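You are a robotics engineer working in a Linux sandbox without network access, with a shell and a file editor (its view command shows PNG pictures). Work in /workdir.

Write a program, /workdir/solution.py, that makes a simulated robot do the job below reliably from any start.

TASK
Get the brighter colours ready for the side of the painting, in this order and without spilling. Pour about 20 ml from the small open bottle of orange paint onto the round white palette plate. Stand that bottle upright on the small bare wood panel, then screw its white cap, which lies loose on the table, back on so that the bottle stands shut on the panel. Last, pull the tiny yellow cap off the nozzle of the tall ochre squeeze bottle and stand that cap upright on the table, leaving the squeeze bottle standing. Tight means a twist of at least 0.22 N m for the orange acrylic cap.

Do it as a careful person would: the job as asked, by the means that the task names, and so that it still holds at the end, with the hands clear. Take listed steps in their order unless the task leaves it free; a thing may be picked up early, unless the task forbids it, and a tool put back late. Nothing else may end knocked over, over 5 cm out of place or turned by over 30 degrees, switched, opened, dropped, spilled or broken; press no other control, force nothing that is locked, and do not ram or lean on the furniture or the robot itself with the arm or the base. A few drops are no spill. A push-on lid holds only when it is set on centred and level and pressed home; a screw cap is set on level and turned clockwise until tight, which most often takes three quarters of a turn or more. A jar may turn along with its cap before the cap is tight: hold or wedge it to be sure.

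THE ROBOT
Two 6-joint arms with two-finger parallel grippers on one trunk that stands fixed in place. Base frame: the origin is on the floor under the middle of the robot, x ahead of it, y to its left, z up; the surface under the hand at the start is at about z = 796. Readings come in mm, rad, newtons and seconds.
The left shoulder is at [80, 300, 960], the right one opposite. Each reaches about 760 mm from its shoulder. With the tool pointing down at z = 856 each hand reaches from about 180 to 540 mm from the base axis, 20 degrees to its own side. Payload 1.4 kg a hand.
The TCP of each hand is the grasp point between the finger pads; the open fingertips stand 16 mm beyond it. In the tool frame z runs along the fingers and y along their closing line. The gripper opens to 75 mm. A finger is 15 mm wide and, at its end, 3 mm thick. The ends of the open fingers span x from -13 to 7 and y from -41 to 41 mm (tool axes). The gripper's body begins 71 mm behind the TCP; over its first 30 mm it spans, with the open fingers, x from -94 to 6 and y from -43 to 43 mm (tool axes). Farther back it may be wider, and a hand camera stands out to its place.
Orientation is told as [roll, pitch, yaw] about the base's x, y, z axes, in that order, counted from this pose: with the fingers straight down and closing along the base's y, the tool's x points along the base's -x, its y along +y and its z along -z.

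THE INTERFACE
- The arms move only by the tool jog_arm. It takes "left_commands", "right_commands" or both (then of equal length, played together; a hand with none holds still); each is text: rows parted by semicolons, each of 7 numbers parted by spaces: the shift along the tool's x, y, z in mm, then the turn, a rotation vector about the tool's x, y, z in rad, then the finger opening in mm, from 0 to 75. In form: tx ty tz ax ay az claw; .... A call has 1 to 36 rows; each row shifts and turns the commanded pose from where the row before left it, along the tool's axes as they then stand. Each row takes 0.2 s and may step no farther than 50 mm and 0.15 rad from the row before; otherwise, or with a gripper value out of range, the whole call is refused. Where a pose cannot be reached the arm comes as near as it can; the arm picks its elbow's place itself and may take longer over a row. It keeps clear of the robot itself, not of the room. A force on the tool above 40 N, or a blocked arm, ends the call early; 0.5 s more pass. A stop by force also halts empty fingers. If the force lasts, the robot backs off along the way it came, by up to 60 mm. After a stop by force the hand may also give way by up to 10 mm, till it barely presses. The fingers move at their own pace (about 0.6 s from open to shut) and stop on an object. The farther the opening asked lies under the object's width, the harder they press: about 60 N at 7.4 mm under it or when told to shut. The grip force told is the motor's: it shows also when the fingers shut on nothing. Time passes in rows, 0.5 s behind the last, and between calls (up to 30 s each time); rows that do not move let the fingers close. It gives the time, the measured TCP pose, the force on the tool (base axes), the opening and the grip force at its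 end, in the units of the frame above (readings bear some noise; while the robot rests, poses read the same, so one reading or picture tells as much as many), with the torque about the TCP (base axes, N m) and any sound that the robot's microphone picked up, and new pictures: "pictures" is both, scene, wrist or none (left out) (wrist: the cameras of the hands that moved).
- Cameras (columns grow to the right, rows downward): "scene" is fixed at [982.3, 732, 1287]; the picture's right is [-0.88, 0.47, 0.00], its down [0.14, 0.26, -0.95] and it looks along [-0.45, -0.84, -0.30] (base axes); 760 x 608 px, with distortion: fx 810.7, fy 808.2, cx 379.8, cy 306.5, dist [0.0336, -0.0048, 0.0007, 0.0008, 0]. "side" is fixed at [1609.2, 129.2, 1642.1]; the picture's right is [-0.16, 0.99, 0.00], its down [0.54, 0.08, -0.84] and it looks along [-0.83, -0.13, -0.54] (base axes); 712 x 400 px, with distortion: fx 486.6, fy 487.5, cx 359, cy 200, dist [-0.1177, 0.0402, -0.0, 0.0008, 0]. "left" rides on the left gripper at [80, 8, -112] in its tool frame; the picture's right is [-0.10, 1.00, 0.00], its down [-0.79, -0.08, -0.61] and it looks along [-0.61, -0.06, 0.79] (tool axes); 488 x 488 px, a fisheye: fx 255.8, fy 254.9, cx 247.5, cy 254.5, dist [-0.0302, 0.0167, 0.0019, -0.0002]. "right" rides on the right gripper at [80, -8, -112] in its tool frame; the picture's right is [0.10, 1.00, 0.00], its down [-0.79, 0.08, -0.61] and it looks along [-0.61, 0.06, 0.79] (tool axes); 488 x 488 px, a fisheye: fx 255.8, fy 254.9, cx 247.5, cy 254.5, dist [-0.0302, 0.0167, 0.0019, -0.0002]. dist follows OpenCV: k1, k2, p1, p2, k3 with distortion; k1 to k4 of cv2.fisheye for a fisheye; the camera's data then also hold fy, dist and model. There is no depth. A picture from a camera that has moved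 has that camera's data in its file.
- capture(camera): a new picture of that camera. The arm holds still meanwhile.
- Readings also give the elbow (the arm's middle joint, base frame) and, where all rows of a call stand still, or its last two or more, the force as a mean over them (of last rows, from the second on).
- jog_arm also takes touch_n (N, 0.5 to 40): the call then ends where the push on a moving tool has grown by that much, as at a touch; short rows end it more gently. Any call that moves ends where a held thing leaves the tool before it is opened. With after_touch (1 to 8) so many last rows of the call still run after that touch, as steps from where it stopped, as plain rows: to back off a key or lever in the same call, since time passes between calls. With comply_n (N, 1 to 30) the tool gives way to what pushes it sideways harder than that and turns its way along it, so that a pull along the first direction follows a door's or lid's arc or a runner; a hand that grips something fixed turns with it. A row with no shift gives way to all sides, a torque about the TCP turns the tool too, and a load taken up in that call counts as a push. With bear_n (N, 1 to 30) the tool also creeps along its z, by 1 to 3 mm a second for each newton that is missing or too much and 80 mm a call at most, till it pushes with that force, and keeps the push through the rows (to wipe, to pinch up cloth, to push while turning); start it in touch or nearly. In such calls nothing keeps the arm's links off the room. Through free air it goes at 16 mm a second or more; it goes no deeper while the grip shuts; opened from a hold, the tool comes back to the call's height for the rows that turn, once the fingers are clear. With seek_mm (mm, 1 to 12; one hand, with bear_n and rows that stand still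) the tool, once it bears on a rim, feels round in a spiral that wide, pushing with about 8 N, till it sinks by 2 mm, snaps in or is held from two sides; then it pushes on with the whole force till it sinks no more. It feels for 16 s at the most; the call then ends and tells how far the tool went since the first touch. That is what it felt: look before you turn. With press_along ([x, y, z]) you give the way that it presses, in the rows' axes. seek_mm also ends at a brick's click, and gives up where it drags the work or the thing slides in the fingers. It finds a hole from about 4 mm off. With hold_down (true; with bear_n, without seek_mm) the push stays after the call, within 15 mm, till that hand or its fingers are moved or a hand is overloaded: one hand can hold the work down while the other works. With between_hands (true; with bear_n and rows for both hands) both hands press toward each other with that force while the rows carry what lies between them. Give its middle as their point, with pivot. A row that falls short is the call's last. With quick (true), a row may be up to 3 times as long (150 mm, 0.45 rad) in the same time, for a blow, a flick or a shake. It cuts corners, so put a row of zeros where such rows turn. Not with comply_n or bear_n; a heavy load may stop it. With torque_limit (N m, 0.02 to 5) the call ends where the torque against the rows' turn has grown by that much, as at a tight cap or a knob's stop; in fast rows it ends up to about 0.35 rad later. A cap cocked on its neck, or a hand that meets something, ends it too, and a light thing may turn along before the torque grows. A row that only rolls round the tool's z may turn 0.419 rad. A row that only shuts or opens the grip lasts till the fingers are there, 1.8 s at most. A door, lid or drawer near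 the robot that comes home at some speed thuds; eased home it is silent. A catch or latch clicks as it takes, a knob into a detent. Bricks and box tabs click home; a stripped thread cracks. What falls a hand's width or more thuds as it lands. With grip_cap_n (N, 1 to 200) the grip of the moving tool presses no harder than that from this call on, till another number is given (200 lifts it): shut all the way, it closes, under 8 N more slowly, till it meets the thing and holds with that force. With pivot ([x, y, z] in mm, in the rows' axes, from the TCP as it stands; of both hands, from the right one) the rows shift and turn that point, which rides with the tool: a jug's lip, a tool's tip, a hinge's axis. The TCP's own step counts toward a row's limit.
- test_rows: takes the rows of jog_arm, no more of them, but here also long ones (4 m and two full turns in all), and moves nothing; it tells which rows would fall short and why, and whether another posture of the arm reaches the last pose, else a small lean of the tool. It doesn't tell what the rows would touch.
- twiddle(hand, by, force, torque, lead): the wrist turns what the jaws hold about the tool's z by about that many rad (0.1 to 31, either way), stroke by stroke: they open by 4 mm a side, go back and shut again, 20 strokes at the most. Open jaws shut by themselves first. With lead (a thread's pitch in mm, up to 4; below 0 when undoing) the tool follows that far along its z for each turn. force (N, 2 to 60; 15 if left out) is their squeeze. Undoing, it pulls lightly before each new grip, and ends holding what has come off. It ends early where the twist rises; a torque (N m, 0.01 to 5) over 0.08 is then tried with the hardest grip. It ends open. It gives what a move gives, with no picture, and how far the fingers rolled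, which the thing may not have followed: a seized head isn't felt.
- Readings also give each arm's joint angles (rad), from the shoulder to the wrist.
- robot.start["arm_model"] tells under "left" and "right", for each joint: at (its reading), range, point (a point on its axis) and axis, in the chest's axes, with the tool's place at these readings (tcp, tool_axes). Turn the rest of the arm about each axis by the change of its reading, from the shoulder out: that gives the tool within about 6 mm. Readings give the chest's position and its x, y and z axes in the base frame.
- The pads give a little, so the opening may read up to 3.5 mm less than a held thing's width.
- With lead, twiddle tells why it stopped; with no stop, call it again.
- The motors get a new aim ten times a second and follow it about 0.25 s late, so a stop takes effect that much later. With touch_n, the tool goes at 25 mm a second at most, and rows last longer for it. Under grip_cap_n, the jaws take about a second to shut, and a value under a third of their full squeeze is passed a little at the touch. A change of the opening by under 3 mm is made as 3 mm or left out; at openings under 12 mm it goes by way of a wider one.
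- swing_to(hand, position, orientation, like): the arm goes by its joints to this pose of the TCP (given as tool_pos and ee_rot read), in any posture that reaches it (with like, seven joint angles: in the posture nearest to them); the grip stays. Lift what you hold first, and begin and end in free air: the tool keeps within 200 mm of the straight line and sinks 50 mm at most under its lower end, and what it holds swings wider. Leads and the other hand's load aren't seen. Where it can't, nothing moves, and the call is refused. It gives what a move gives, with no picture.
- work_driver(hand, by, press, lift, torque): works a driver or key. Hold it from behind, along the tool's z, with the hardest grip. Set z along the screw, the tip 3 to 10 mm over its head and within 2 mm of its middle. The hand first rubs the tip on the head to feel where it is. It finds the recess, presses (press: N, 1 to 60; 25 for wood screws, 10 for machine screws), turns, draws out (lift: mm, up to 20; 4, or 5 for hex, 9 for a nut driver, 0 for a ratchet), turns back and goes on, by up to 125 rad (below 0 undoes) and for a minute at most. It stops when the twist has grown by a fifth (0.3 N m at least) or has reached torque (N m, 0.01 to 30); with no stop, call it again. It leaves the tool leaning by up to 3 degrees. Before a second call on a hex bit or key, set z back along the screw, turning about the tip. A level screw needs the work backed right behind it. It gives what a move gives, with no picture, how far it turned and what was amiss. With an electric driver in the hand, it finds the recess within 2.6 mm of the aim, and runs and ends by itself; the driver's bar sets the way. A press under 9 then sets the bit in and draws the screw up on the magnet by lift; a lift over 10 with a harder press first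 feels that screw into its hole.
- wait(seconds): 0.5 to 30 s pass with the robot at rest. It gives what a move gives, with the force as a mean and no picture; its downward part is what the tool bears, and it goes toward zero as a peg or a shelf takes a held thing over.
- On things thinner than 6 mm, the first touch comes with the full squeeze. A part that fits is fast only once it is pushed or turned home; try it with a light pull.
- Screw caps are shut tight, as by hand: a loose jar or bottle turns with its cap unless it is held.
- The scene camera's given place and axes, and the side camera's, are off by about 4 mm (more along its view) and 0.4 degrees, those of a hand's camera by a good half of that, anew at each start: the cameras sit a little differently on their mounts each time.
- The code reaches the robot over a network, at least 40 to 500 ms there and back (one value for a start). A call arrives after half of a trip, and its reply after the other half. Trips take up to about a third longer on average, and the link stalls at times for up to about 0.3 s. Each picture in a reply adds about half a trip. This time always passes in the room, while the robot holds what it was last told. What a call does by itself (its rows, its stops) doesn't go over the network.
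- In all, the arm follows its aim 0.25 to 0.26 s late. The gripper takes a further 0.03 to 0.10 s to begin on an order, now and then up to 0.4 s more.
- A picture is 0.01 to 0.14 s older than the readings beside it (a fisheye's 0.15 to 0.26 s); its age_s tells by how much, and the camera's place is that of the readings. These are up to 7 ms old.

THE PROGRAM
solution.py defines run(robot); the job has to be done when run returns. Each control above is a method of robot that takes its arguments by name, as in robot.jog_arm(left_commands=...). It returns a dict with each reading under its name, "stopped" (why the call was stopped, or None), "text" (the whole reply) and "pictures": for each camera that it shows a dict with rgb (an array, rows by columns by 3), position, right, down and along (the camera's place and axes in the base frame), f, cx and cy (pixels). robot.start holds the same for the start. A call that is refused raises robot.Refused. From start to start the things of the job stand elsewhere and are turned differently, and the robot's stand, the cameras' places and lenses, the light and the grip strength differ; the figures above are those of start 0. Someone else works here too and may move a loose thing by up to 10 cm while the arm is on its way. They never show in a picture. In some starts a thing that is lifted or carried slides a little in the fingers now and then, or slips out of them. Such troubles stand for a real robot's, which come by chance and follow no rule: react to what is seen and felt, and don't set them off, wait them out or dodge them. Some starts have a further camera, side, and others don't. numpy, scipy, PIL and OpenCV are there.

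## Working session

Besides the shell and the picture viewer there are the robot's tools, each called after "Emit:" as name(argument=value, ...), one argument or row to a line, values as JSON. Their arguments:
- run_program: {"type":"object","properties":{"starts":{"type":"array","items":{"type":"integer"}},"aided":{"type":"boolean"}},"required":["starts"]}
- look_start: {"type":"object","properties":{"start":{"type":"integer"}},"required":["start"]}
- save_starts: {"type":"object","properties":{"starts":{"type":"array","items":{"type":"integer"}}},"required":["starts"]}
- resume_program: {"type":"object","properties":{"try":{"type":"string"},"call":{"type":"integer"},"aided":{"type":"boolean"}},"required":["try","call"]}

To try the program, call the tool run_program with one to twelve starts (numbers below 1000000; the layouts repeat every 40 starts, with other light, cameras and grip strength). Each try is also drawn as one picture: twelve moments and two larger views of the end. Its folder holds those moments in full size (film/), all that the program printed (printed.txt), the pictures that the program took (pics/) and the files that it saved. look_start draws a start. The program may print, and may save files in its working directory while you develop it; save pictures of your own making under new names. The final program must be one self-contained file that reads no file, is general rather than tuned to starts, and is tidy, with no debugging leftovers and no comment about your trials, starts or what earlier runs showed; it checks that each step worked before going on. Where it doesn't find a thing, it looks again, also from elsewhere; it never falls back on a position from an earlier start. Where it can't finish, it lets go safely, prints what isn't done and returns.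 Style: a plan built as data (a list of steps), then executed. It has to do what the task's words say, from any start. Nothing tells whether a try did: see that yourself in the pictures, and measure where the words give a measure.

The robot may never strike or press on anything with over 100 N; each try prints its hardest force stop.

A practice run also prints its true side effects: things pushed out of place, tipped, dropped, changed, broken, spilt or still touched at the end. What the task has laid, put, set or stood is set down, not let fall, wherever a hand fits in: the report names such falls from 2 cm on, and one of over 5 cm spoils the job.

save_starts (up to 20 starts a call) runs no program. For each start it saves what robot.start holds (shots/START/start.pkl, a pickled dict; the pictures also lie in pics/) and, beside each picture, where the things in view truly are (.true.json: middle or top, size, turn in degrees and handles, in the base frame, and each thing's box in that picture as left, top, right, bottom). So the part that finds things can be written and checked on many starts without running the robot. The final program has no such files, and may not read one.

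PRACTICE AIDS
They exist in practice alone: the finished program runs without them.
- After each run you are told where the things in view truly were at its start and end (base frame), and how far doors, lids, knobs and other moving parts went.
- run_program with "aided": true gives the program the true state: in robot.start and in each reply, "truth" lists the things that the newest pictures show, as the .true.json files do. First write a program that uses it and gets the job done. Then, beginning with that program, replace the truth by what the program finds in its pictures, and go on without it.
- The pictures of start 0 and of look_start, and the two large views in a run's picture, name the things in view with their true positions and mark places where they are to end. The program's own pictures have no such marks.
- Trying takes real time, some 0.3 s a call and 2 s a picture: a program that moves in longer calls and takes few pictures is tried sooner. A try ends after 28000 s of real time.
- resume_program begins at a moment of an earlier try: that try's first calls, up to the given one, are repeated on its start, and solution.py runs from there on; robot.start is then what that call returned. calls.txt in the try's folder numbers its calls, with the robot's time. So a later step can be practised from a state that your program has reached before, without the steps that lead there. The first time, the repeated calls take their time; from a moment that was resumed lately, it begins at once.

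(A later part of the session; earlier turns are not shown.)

```bash
cd /workdir; grep -v fuse runs/017_start4/trace.txt | cut -c1-210 | head -50; grep -v fuse runs/016_start16/trace.txt | sed -n '/== seat/,/== let go/p' | cut -c1-230 | head -48
```

```text
== screw call 92
 #93 r t 122.9 tcp [ 436.3 -178.5  950.5] cmd-q [ 0.1 -0.5 -0.   0.3 -0.3  0.2] gap 28.9 F [4.5, -0.6, 1.2] M [0.09, 0.26, 0.08] {'torque_limit': 0.35, 'pictures': 'wrist'} 
 #94 r t 125.2 tcp [ 436.6 -179.   950.7] cmd-q [ 0.3 -0.5  0.1  0.2 -0.5  0.3] gap 39.6 F [-1.1, 0.0, -0.1] M [0.0, 0.03, -0.01] {'grip_cap_n': 200} 
 #95 r t 128.9 tcp [ 441.1 -180.7  949.9] cmd-q [-0.1  0.4 -0.6  0.3  0.3 -0.1] gap 39.6 F [-4.1, 0.7, -2.2] M [-0.06, 0.01, -0.01]   off [ 0.2  0.8  1.3  0.1 -0.  -0.1]
 #96 r t 130.7 tcp [ 442.  -181.   949.9] cmd-q [-0.1  0.3 -0.4  0.3  0.3  0. ] gap 28.5 F [-3.3, 0.6, 1.1] M [-0.05, -0.03, -0.03] {'grip_cap_n': 50} 
 #97 r t 136.8 tcp [ 436.7 -178.1  948.4] cmd-q [ 0.3 -0.8  0.2  0.3 -0.6  0.5] gap 28.5 F [2.4, -0.9, -1.6] M [0.15, 0.04, 0.06] {'torque_limit': 0.35, 'pictures': 'wrist'} 
 #98 r t 138.7 tcp [ 436.5 -177.7  948.6] cmd-q [ 0.2 -0.7  0.   0.4 -0.3  0.4] gap 39.6 F [4.0, -0.1, 0.2] M [0.05, 0.03, 0.06] {'grip_cap_n': 200} 
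 #99 r t 142.4 tcp [ 441.9 -180.8  951.4] cmd-q [-0.1  0.4 -0.2  0.1  0.4  0.3] gap 39.6 F [-5.1, 0.7, -1.1] M [-0.1, 0.03, 0.0]   off [-0.6  0.9 -0.1  0.1  0.4 -0.4]
 #100 r t 144.2 tcp [ 441.6 -180.8  951.4] cmd-q [-0.1  0.5 -0.3  0.1  0.4  0.3] gap 28.5 F [-1.9, 0.7, 0.0] M [-0.1, -0.06, -0.02] {'grip_cap_n': 50} 
 #101 r t 150.4 tcp [ 436.9 -178.5  949.9] cmd-q [ 0.4 -0.8  0.5 -0.1 -0.7  0.6] gap 28.5 F [3.0, -1.0, 1.2] M [0.06, 0.08, 0.1] {'torque_limit': 0.35, 'pictures': 'wrist'} 
 #102 r t 152.2 tcp [ 436.5 -177.3  950. ] cmd-q [ 0.2 -0.8  0.5 -0.1 -0.6  0.5] gap 39.6 F [2.4, -0.3, 0.3] M [0.07, 0.02, 0.05] {'grip_cap_n': 200} 
 #103 r t 155.9 tcp [ 442.2 -180.3  951.6] cmd-q [-0.2  0.7 -0.6  0.7  0.3 -0.2] gap 39.6 F [-5.2, 1.2, -1.9] M [-0.05, 0.01, -0.04]   off [-0.9  0.4 -0.3  0.1  0.5  0. ]
 #104 r t 157.7 tcp [ 441.7 -180.2  951.6] cmd-q [-0.2  0.2  0.1 -0.2  0.3 -0.2] gap 28.5 F [-5.0, 1.0, -0.2] M [-0.07, -0.09, -0.01] {'grip_cap_n': 50} 
 #105 r t 163.9 tcp [ 437.3 -178.3  950.2] cmd-q [ 0.5 -0.8  0.4  0.2 -0.9  0.3] gap 28.5 F [4.4, -0.3, 1.5] M [0.13, 0.21, 0.04] {'torque_limit': 0.35, 'pictures': 'wrist'} 
 #106 r t 166.1 tcp [ 437.4 -178.7  950.1] cmd-q [ 0.6 -0.8  0.4  0.1 -1.   0.3] gap 40.3 F [-0.3, -0.6, 0.7] M [0.0, 0.01, -0.03] {'grip_cap_n': 200} 
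 #107 r t 169.8 tcp [ 442.5 -181.4  951.5] cmd-q [ 0.1  0.7 -0.7  0.6  0.1  0.2] gap 40.3 F [-0.4, 0.3, 0.0] M [-0.03, 0.0, -0.04]   off [-1.2  1.5 -0.2 -0.2  0.6 -0.1]
 #108 r t 171.6 tcp [ 441.5 -181.2  951.2] cmd-q [ 0.1  0.2 -0.1 -0.2  0.1  0.3] gap 28.5 F [-4.9, 0.8, -0.2] M [-0.02, -0.07, 0.0] {'grip_cap_n': 50} 
 #109 r t 180.2 tcp [ 434.8 -177.6  949.8] cmd-q [-0. -0.  0.  0.  0. -0.] gap 28.5 F [-0.4, 0.4, -0.3] M [0.04, 0.14, 0.03] {'torque_limit': 0.35, 'pictures': 'wrist'} stopped in row 27 (right hand): the torqu
 #110 r t 182.1 tcp [ 434.9 -177.8  949.8] cmd-q [ 0. -0.  0. -0. -0.  0.] gap 40.3 F [-0.8, -0.3, 0.5] M [-0.02, 0.0, -0.01] {'grip_cap_n': 200} 
 #111 r t 184.8 tcp [ 440.3 -180.5  951.1] cmd-q [-0.2  1.1 -1.3  1.   0.5 -0.8] gap 40.3 F [-3.5, 0.0, -1.1] M [-0.06, -0.03, 0.01]   off [1.  0.6 0.2 0.3 0.2 0.4]
 #112 r t 186.6 tcp [ 439.5 -180.6  951. ] cmd-q [-0.2  0.6 -0.5  0.   0.5 -0.8] gap 28.5 F [-5.3, 0.9, 0.2] M [-0.02, -0.07, 0.01] {'grip_cap_n': 50} 
 #113 r t 188.3 tcp [ 438.6 -180.6  951.2] cmd-q [-0.2 -0.3  0.1 -0.8  0.5  1.1] gap 28.5 F [4.3, -0.1, 1.7] M [-0.12, 0.1, 0.33] {'pictures': 'wrist'} 
 #114 r t 190.2 tcp [ 438.3 -180.8  951.1] cmd-q [-0.2 -0.4  0.3 -1.1  0.4  1.5] gap 28.5 F [4.7, -0.2, 2.6] M [-0.07, 0.12, 0.4] {'pictures': 'wrist'} 
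 #115 r t 192.2 tcp [ 438.  -180.7  950.9] cmd-q [-0.1 -0.2 -0.1 -0.6  0.2  1.1] gap 28.5 F [3.5, -0.3, 1.3] M [-0.06, 0.02, 0.4] {'pictures': 'wrist'} 
 #116 r t 194.0 tcp [ 437.9 -180.6  950.9] cmd-q [-0.1 -0.6  0.6 -1.4 -0.1  1.7] gap 28.5 F [3.3, -1.4, 1.6] M [-0.03, -0.04, 0.39] {'pictures': 'wrist'} 
 #117 r t 195.8 tcp [ 437.5 -180.6  950.7] cmd-q [ 0.  -0.5  0.4 -1.2 -0.4  1.9] gap 28.5 F [3.8, -1.9, 0.3] M [-0.01, 0.09, 0.41] {'pictures': 'wrist'} 
 #118 r t 197.6 tcp [ 436.3 -179.8  950.8] cmd-q [-0.  -0.2 -0.1 -0.9 -0.3  2. ] gap 28.5 F [1.1, -1.3, 0.4] M [0.0, 0.0, 0.61] {'pictures': 'wrist'} 
 #119 r t 199.4 tcp [ 434.6 -179.6  950.6] cmd-q [ 0.1 -0.7  0.6 -2.3 -0.5  3.3] gap 28.5 F [3.3, -1.7, 1.1] M [0.02, -0.02, 0.75] {'pictures': 'wrist'} 
 #120 r t 201.2 tcp [ 432.6 -179.1  950.5] cmd-q [-0.  -0.4  0.3 -2.4 -0.6  3.5] gap 28.5 F [2.9, -2.6, 1.8] M [0.01, 0.15, 0.98] {'pictures': 'wrist'} 
 #121 r t 203.0 tcp [ 431.5 -178.7  950.6] cmd-q [-0.  -0.5  0.5 -2.9 -0.8  4.3] gap 28.5 F [2.8, -1.9, 0.9] M [0.04, 0.14, 0.99] {'pictures': 'wrist'} 
 #122 r t 204.8 tcp [ 431.1 -178.   950.4] cmd-q [-0.1 -0.6  0.7 -3.2 -1.   4.7] gap 28.5 F [3.3, -3.3, 1.5] M [0.02, 0.06, 1.02] {'pictures': 'wrist'} 
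 #123 r t 206.6 tcp [ 430.7 -177.4  950.2] cmd-q [-0.2 -0.3  0.1 -2.5 -1.   4.3] gap 28.5 F [2.1, -2.6, 1.4] M [0.01, 0.15, 1.12] {'pictures': 'wrist'} 
 #124 r t 208.4 tcp [ 430.6 -177.3  950.2] cmd-q [-0.1 -0.7  0.7 -3.3 -1.2  4.9] gap 28.5 F [2.3, -2.5, 0.3] M [-0.03, 0.06, 1.06] {'pictures': 'wrist'} 
 #125 r t 210.2 tcp [ 430.2 -176.7  950.1] cmd-q [-0.3 -0.4  0.4 -2.7 -1.1  4.2] gap 28.1 F [2.2, -3.8, 1.4] M [0.06, 0.07, 1.02] {'pictures': 'wrist'} 
 #126 r t 212.0 tcp [ 430.1 -176.2  950.1] cmd-q [-0.3 -0.4  0.3 -2.5 -1.2  4.1] gap 28.1 F [3.1, -1.9, 1.4] M [0.02, 0.08, 0.99] {'pictures': 'wrist'} 
 #127 r t 213.8 tcp [ 430.  -175.7  950.1] cmd-q [-0.3 -0.4  0.4 -2.7 -1.4  4.4] gap 28.1 F [3.1, -3.7, 1.7] M [0.01, 0.15, 1.06] {'pictures': 'wrist'} 
 #128 r t 215.6 tcp [ 429.6 -175.2  950.2] cmd-q [-0.3 -0.4  0.4 -2.5 -1.5  4.2] gap 28.1 F [2.9, -1.0, 1.8] M [0.03, 0.13, 1.07] {'pictures': 'wrist'} 
 #129 r t 217.4 tcp [ 429.  -174.9  950.2] cmd-q [-0.4 -0.3  0.3 -2.6 -1.6  4.7] gap 28.1 F [2.3, -2.4, 1.6] M [0.03, 0.15, 1.13] {'pictures': 'wrist'} 
 #130 r t 219.2 tcp [ 428.9 -174.7  949.9] cmd-q [-0.3 -0.4  0.4 -2.7 -1.9  4.8] gap 28.1 F [2.5, -1.3, 2.0] M [0.01, 0.15, 1.06] {'pictures': 'wrist'} 
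 #131 r t 221.0 tcp [ 428.9 -174.4  949.8] cmd-q [-0.3 -0.4  0.3 -2.4 -1.9  4.7] gap 28.1 F [2.8, -2.6, 1.6] M [0.03, 0.2, 1.17] {'pictures': 'wrist'} 
 #132 r t 222.8 tcp [ 428.6 -174.3  949.9] cmd-q [-0.3 -0.3  0.3 -2.4 -2.   4.8] gap 28.1 F [3.1, -1.8, 1.2] M [0.02, 0.17, 1.24] {'pictures': 'wrist'} 
 #133 r t 224.6 tcp [ 428.1 -174.2  949.9] cmd-q [-0.3 -0.2  0.2 -2.5 -2.3  5.3] gap 28.1 F [3.7, -1.5, 0.9] M [0.04, 0.19, 1.32] {'pictures': 'wrist'} 
 #134 r t 226.4 tcp [ 428.  -174.2  949.6] cmd-q [-0.2 -0.2  0.  -2.2 -2.6  5.3] gap 28.5 F [2.6, -1.5, 0.9] M [0.02, 0.16, 1.26] {'pictures': 'wrist'} 
 #135 r t 228.2 tcp [ 428.  -173.9  949.5] cmd-q [-0.1 -0.3  0.1 -2.2 -3.   5.7] gap 28.5 F [3.9, -2.4, 1.3] M [-0.01, 0.18, 1.26] {'pictures': 'wrist'} 
 #136 r t 230.1 tcp [ 427.6 -173.3  949.6] cmd-q [-0.1 -0.2  0.1 -2.2 -3.1  5.8] gap 28.5 F [2.3, -2.8, 1.4] M [0.01, 0.17, 1.34] {'pictures': 'wrist'} 
 #137 r t 232.1 tcp [ 431.7 -175.4  950.3] cmd-q [-0.2 -0.2  0.  -0.7 -0.8  0.3] gap 50.3 F [2.0, 0.4, 1.1] M [0.01, 0.12, 0.06] {'grip_cap_n': 200} 
-- err bottle [13, 1, 0] squeeze [5, 1, 3] plate [7, 3, 8] panel [5, 1, 2] pail [8, 4, 3] roll [12, -3, 1] cap [8, 5, 2] | 157s l[ 1.9  1.5 -0.9  3.  -0.4  0.4] r[ 0.  -0.7  0.6 -1.2  0.3  0.8]
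== seat call 65
   route [[466.0, -221.0, 997.0], [489.0, -177.0, 997.0]]
 #67 r t 82.9 tcp [ 487.1 -177.1  997. ] cmd-q [ 0.1  0.7 -0.7  0.6  0.5 -0.6] gap 28.4 F [-5.3, 0.2, -2.7] M [-0.01, -0.01, -0.03]   off [ 1.7  0.1 -0.4  0.1  0.  -0.2]
 #68 r t 84.2 tcp [ 490.2 -177.1  995.8] cmd-q [ 0.1  0.2  0.1 -0.6  0.3  0.5] gap 28.4 F [-6.0, -0.2, -2.5] M [0.02, 0.0, -0.01]   off [-1.4  0.1  0.9  0.1 -0.1 -0.1]
 #69 r t 85.6 tcp [ 489.8 -176.1  993.4] cmd-q [ 0.  -0.8  0.   0.3  0.2  0.1] gap 28.4 F [5.5, -0.3, 0.9] M [-0.06, -0.02, 0.02]   off [-1.  -0.9  3.3 -0.1 -0.2  0.3]
 #70 r t 87.0 tcp [ 488.4 -176.7  995.9] cmd-q [ 0.  -0.8 -0.6  0.5  0.1 -0.1] gap 28.4 F [2.3, 0.0, -0.6] M [-0.03, 0.02, -0.01]   off [ 0.4 -0.3  0.8 -0.1 -0.1 -0.1]
 #73 r t 88.7 tcp [ 488.4 -174.9  970.1] cmd-q [ 0.1 -0.3 -0.7  0.5  0.3 -0.3] gap 28.4 F [5.9, -0.6, 1.7] M [-0.02, 0.03, 0.0]   off [ 1.7 -0.5  0.1  0.1  0.2 -0.1]
 #74 r t 90.1 tcp [ 489.8 -176.1  973.5] cmd-q [ 0.1  0.8 -0.7  0.3  0.4 -0.1] gap 28.4 F [-5.5, 0.7, -2.0] M [-0.08, -0.05, -0.01]   off [ 0.3  0.7 -3.3  0.1  0.3 -0.1]
 #75 r t 91.4 tcp [ 491.2 -175.1  971.1] cmd-q [ 0.   0.9 -0.5  0.5  0.5  0.2] gap 28.4 F [0.4, -1.4, 1.7] M [-0.06, 0.01, 0.04]   off [-1.1 -0.3 -0.9  0.1  0.6 -0.2]
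 #76 r t 92.8 tcp [ 489.  -174.9  969.2] cmd-q [-0.1  0.7 -0.6  0.5  0.3 -0.1] gap 28.4 F [-1.3, -0.1, 0.3] M [0.02, -0.05, 0.09]   off [ 1.  -0.5  1.  -0.1 -0.6  0.3]
 #79 r t 94.6 tcp [ 490.  -175.2  966.3] cmd-q [ 0.1 -0.1 -0.8  0.7 -0.2 -0.3] gap 28.4 F [4.6, -0.5, 1.1] M [0.07, 0.04, 0.02]   off [ 0.  -0.4  1.1  0.1 -0.1  0.5]
 #82 r t 96.3 tcp [ 490.7 -175.1  970.2] cmd-q [ 0.   0.8 -0.7  0.5  0.2 -0.7] gap 28.4 F [-3.7, -0.5, -0.9] M [0.01, 0.04, 0.0]   off [-0.4 -0.5 -2.7  0.2  0.  -0.1]
 #83 r t 97.7 tcp [ 490.5 -175.9  969.1] cmd-q [-0.   0.3  0.3 -0.2  0.3 -0.4] gap 28.4 F [1.0, -0.4, 1.1] M [-0.05, 0.01, -0.03]   off [-0.2  0.3 -1.7  0.1  0.1 -0.2]
 #84 r t 99.0 tcp [ 490.  -176.   967.8] cmd-q [-0.  -0.1  0.5 -0.5  0.4  0.2] gap 28.4 F [1.6, -1.0, 1.1] M [-0.06, 0.03, -0.03]   off [ 0.3  0.4 -0.3  0.1 -0.1 -0.2]
 #87 r t 100.8 tcp [ 489.8 -175.5  963.2] cmd-q [-0.2  0.1 -0.4  0.2  0.6 -0.3] gap 28.4 F [-2.6, 0.0, -0.8] M [-0.02, 0.03, 0.01]   off [ 0.4 -0.2  3.3  0.2 -0.1 -0.2]
 #88 r t 102.2 tcp [ 490.5 -176.   965.8] cmd-q [-0.2 -0.  -0.9  0.4  0.5  0. ] gap 28.4 F [-0.9, 0.5, -1.4] M [-0.06, 0.0, -0.01]   off [-0.3  0.3  0.6 -0.   0.  -0.1]
 #90 r t 121.0 tcp [ 493.7 -171.9  950.4] cmd-q [ 0.7  1.5 -8.3  8.4 -3.4 -0.6] gap 28.6 F [-9.0, -0.5, 7.8] M [0.04, 0.08, -0.07] {'bear_n': 6, 'seek_mm': 5, 'press_along': [0.6409056569189823, -0.021680640037999598, 0.7673134227
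-- err bottle [-1, 1, 0] squeeze [5, 4, 3] plate [6, 5, 9] panel [5, 4, 1] pail [2, -1, 1] roll [10, 2, 2] cap [4, 3, -2] | 66s l[ 0.3  1.4 -0.9  2.4  2.3  1.1] r[ 0.4 -0.6  0.4 -1.3  0.4 -1.1]
== screw call 90
 #91 r t 126.3 tcp [ 495.  -168.   950.4] cmd-q [ 0.2 -1.   0.2  1.1 -2.4  2.1] gap 28.6 F [-2.6, -1.9, 11.1] M [0.07, 0.26, 0.19] {'torque_limit': 0.35, 'pictures': 'both'} 
 #92 r t 128.2 tcp [ 497.4 -172.3  935.4] cmd-q [ 0.  -2.4 -0.9  2.8 -0.1  1.9] gap 39.6 F [-1.6, -0.5, 4.4] M [0.08, 0.12, 0.03] {'grip_cap_n': 200} 
 #93 r t 131.2 tcp [ 498.6 -171.4  924.6] cmd-q [-0.7 -2.4 -1.1  2.6  1.7 -0. ] gap 40.0 F [-0.4, 1.5, 3.0] M [0.01, 0.04, -0.13]   off [-4.9 -0.5 25.9  1.6 -0.9 -0.5]
 #94 r t 132.5 tcp [ 496.7 -172.7  925.5] cmd-q [-0.9 -5.  -1.9  3.7  2.8  0.6] gap 39.8 F [0.2, 2.5, -4.5] M [0.07, -0.08, -0.12]   off [-3.   0.8 24.9  1.7 -1.1 -0.6]
 #95 r t 133.9 tcp [ 495.  -177.7  948.8] cmd-q [-0.6 -4.  -1.8  2.8  3.8  1.3] gap 39.6 F [-0.7, 0.7, -2.4] M [-0.03, -0.05, -0.01]   off [-1.3  5.8  1.7  1.4  0.1  0.1]
 #96 r t 135.2 tcp [ 493.9 -173.7  949.6] cmd-q [-0.4 -4.  -1.1  2.3  3.9  1.5] gap 39.6 F [4.0, -0.2, 0.1] M [-0.05, 0.02, 0.0]   off [-0.1  1.8  0.8  0.6  0.1 -0.1]
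 #97 r t 136.6 tcp [ 493.  -172.1  949.3] cmd-q [-0.3 -4.1 -1.3  2.3  3.7  1.7] gap 39.6 F [4.6, -0.4, 0.5] M [-0.05, 0.02, -0.02]   off [ 0.7  0.2  1.1  0.  -0.1 -0.1]
 #98 r t 138.4 tcp [ 494.1 -171.9  949.5] cmd-q [-0.3 -3.8 -1.7  3.   3.7  1.6] gap 28.8 F [5.5, -1.2, 0.9] M [0.01, 0.06, -0.03] {'grip_cap_n': 50} 
 #99 r t 143.1 tcp [ 490.8 -171.6  948.3] cmd-q [-0.3 -4.4 -1.7  2.7  1.7  3.9] gap 28.8 F [3.2, 0.6, 0.1] M [-0.1, -0.13, 0.07] {'torque_limit': 0.35, 'pictures': 'both'} 
 #100 r t 144.8 tcp [ 490.4 -171.9  949.8] cmd-q [-0.3 -4.  -2.   3.1  1.9  3.1] gap 39.8 F [1.9, 0.4, -0.5] M [0.08, 0.01, 0.05] {'grip_cap_n': 200} 
 #101 r t 147.8 tcp [ 493.9 -172.2  948.8] cmd-q [-0.7 -2.5 -2.4  3.4  3.9  0.6] gap 39.8 F [-4.8, 0.9, -0.8] M [-0.03, 0.0, -0.03]   off [-0.2  0.2  1.7  0.5  0.3  0.1]
 #102 r t 149.1 tcp [ 495.5 -171.7  949. ] cmd-q [-0.6 -2.9 -1.9  3.3  3.7  1.1] gap 39.8 F [3.4, 0.4, 0.7] M [-0.05, -0.01, 0.02]   off [-1.8 -0.3  1.5 -0.   0.3 -0.3]
 #103 r t 150.5 tcp [ 494.9 -172.1  948.9] cmd-q [-0.6 -3.8 -1.6  3.3  3.6  1.5] gap 39.8 F [4.0, -0.8, 0.9] M [-0.01, -0.08, 0.01]   off [-1.2  0.2  1.6 -0.1 -0.   0. ]
 #104 r t 151.9 tcp [ 493.3 -172.6  950.3] cmd-q [-0.4 -3.9 -1.7  3.3  3.5  1.7] gap 39.8 F [4.9, -0.6, 1.2] M [-0.01, -0.07, 0.0]   off [ 0.4  0.7  0.1 -0.1 -0.   0. ]
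 #105 r t 153.7 tcp [ 493.5 -172.2  950.7] cmd-q [-0.5 -3.7 -2.   3.8  3.7  1.2] gap 28.4 F [5.3, -0.1, -0.5] M [0.0, 0.05, 0.04] {'grip_cap_n': 50} 
 #106 r t 158.5 tcp [ 490.4 -171.8  949.5] cmd-q [-0.2 -4.2 -1.9  3.3  1.5  4.2] gap 28.4 F [3.4, 0.0, -0.7] M [-0.12, -0.04, 0.12] {'torque_limit': 0.35, 'pictures': 'both'} 
 #107 r t 160.3 tcp [ 489.3 -172.8  948.7] cmd-q [-0.3 -4.1 -2.1  3.3  2.1  3.2] gap 40.4 F [2.8, 0.2, -0.1] M [0.01, -0.01, 0.07] {'grip_cap_n': 200} 
 #108 r t 163.3 tcp [ 491.5 -173.6  949.6] cmd-q [-0.6 -2.4 -2.3  2.9  4.   0.9] gap 40.4 F [-5.9, 0.4, -1.5] M [-0.03, -0.03, -0.03]   off [ 2.3  1.7  0.8  0.6 -0.2  0. ]
 #109 r t 164.7 tcp [ 493.4 -172.7  949.7] cmd-q [-0.5 -2.3 -2.5  3.   3.8  1. ] gap 40.4 F [-2.9, 1.1, 0.1] M [-0.07, 0.04, 0.0]   off [0.3 0.8 0.7 0.1 0.  0.1]
 #110 r t 166.4 tcp [ 493.7 -172.5  949.5] cmd-q [-0.5 -2.6 -2.1  2.8  3.8  0.9] gap 28.8 F [-5.0, 0.1, 0.7] M [-0.05, -0.09, -0.02] {'grip_cap_n': 50} 
 #111 r t 171.2 tcp [ 491.1 -171.5  948.4] cmd-q [-0.1 -4.1 -1.6  2.6  1.   4.2] gap 28.8 F [1.8, 0.2, 0.1] M [-0.11, -0.14, 0.1] {'torque_limit': 0.35, 'pictures': 'both'} 
 #112 r t 173.1 tcp [ 490.8 -172.3  947. ] cmd-q [ 0.  -4.  -2.   3.1  1.2  3.6] gap 39.6 F [2.4, -0.4, 0.4] M [0.02, 0.01, 0.1] {'grip_cap_n': 200} 
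 #113 r t 176.1 tcp [ 493.7 -173.3  946.6] cmd-q [-0.4 -2.5 -2.3  2.8  3.6  1.5] gap 39.6 F [-10.7, 0.5, -3.0] M [0.0, -0.08, 0.02]   off [ 0.   1.4  3.8  0.2  0.  -0.3]
 #114 r t 177.5 tcp [ 493.2 -172.   948.3] cmd-q [-0.4 -2.8 -2.7  3.1  3.8  1.6] gap 39.6 F [-3.6, 0.6, -1.4] M [-0.03, -0.05, 0.01]   off [ 0.5  0.1  2.1  0.2 -0.2  0.1]
 #115 r t 178.9 tcp [ 494.  -172.4  950. ] cmd-q [-0.4 -2.7 -2.5  3.1  3.7  1.3] gap 39.6 F [-2.3, 1.0, -0.2] M [-0.03, 0.01, -0.01]   off [-0.3  0.5  0.4 -0.1 -0.1  0.2]
 #116 r t 180.6 tcp [ 493.7 -172.   950.8] cmd-q [-0.4 -2.7 -2.4  2.8  3.7  1.4] gap 28.4 F [-4.1, 0.2, -0.1] M [0.07, -0.13, -0.02] {'grip_cap_n': 50} 
 #117 r t 185.4 tcp [ 491.6 -171.5  949.9] cmd-q [ 0.  -3.9 -1.7  2.6  1.   4.3] gap 28.4 F [3.0, 1.1, 1.8] M [-0.23, 0.0, 0.09] {'torque_limit': 0.35, 'pictures': 'both'} 
 #118 r t 187.2 tcp [ 491.6 -171.9  949.6] cmd-q [-0.1 -4.  -1.7  2.5  1.6  3.4] gap 40.2 F [2.4, 0.0, 1.2] M [0.0, -0.01, 0.09] {'grip_cap_n': 200} 
 #119 r t 190.2 tcp [ 494.7 -172.8  947.5] cmd-q [-0.5 -2.3 -2.6  3.2  3.8  1.4] gap 40.2 F [-6.0, 0.4, -1.4] M [-0.05, -0.03, -0.03]   off [-0.9  0.8  3.   0.3  0.3 -0.2]
```

```bash
cd /workdir && cat t15.py | head -40; ls t1*.py; grep -l choose_pouring t*.py
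```

```text
import core
from core import *
for s in range(40):
    j=ideal(s);b=j.belief
    foot=foot_of(j,'bottle');hs=range(-100,101,5)
    h=hs[j.best(j.right,[side_way(foot,h) for h in hs],0,'x',opening=OPEN,ignore=('table','bottle'))]
    setarm(j,'right',side_way(foot,h)[2],47);b.put('bottle',b.place('bottle'),spread(1,1),'right')
    off,h2=choose_stand(j);foot=b.at('panel')*[1,1,0]+off+PANEL_Z*UP
    b.put('bottle',pose(foot+66.5*UP),spread(2,1));setarm(j,'right',pose((400,-300,1080),aim(0,60)),75)
    W=[side_way(foot,h,'left') for h in hs];hl=hs[j.best(j.left,W,.25*np.array(hs),'x',opening=OPEN,ignore=('table','bottle'))]
    T=side_way(foot,hl,'left')[2];setarm(j,'left',T,47);o=[]
    for dip in (56,50,45):
        core.CAP_PINCH=P=CAP_PINCH._replace(dip=dip)
        f,l=stroke_range(j);W=np.array([pinched(mouth(j)-16*UP,h,P) for h in range(l,f+1,5)]);r,m=j.space.room('right',W,40,('table','bottle','cap'))
        c=foot_of(j,'cap');H=range(-80,101,5);hc=H[j.best(j.right,[top_way(c,h,P) for h in H],0,'x',opening=50,ignore=('table','cap'))]
        o.append('| %3d..%3d room %2.0f J3 %.2f cap h%3d r%3.0f'%(f,l,r.min(),solve('right',W)[0][:,2].min(),hc,j.space.room('right',np.array(top_way(c,hc,P)),50,('table','cap'))[0].min()))
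    print('%2d'%s,foot[:2].round(),'hl',hl,'J3 %.2f'%solve('left',T)[0][2],*o)
t1.py
t10.py
t11.py
t12.py
t13.py
t14.py
t15.py
t16.py
t7.py
```

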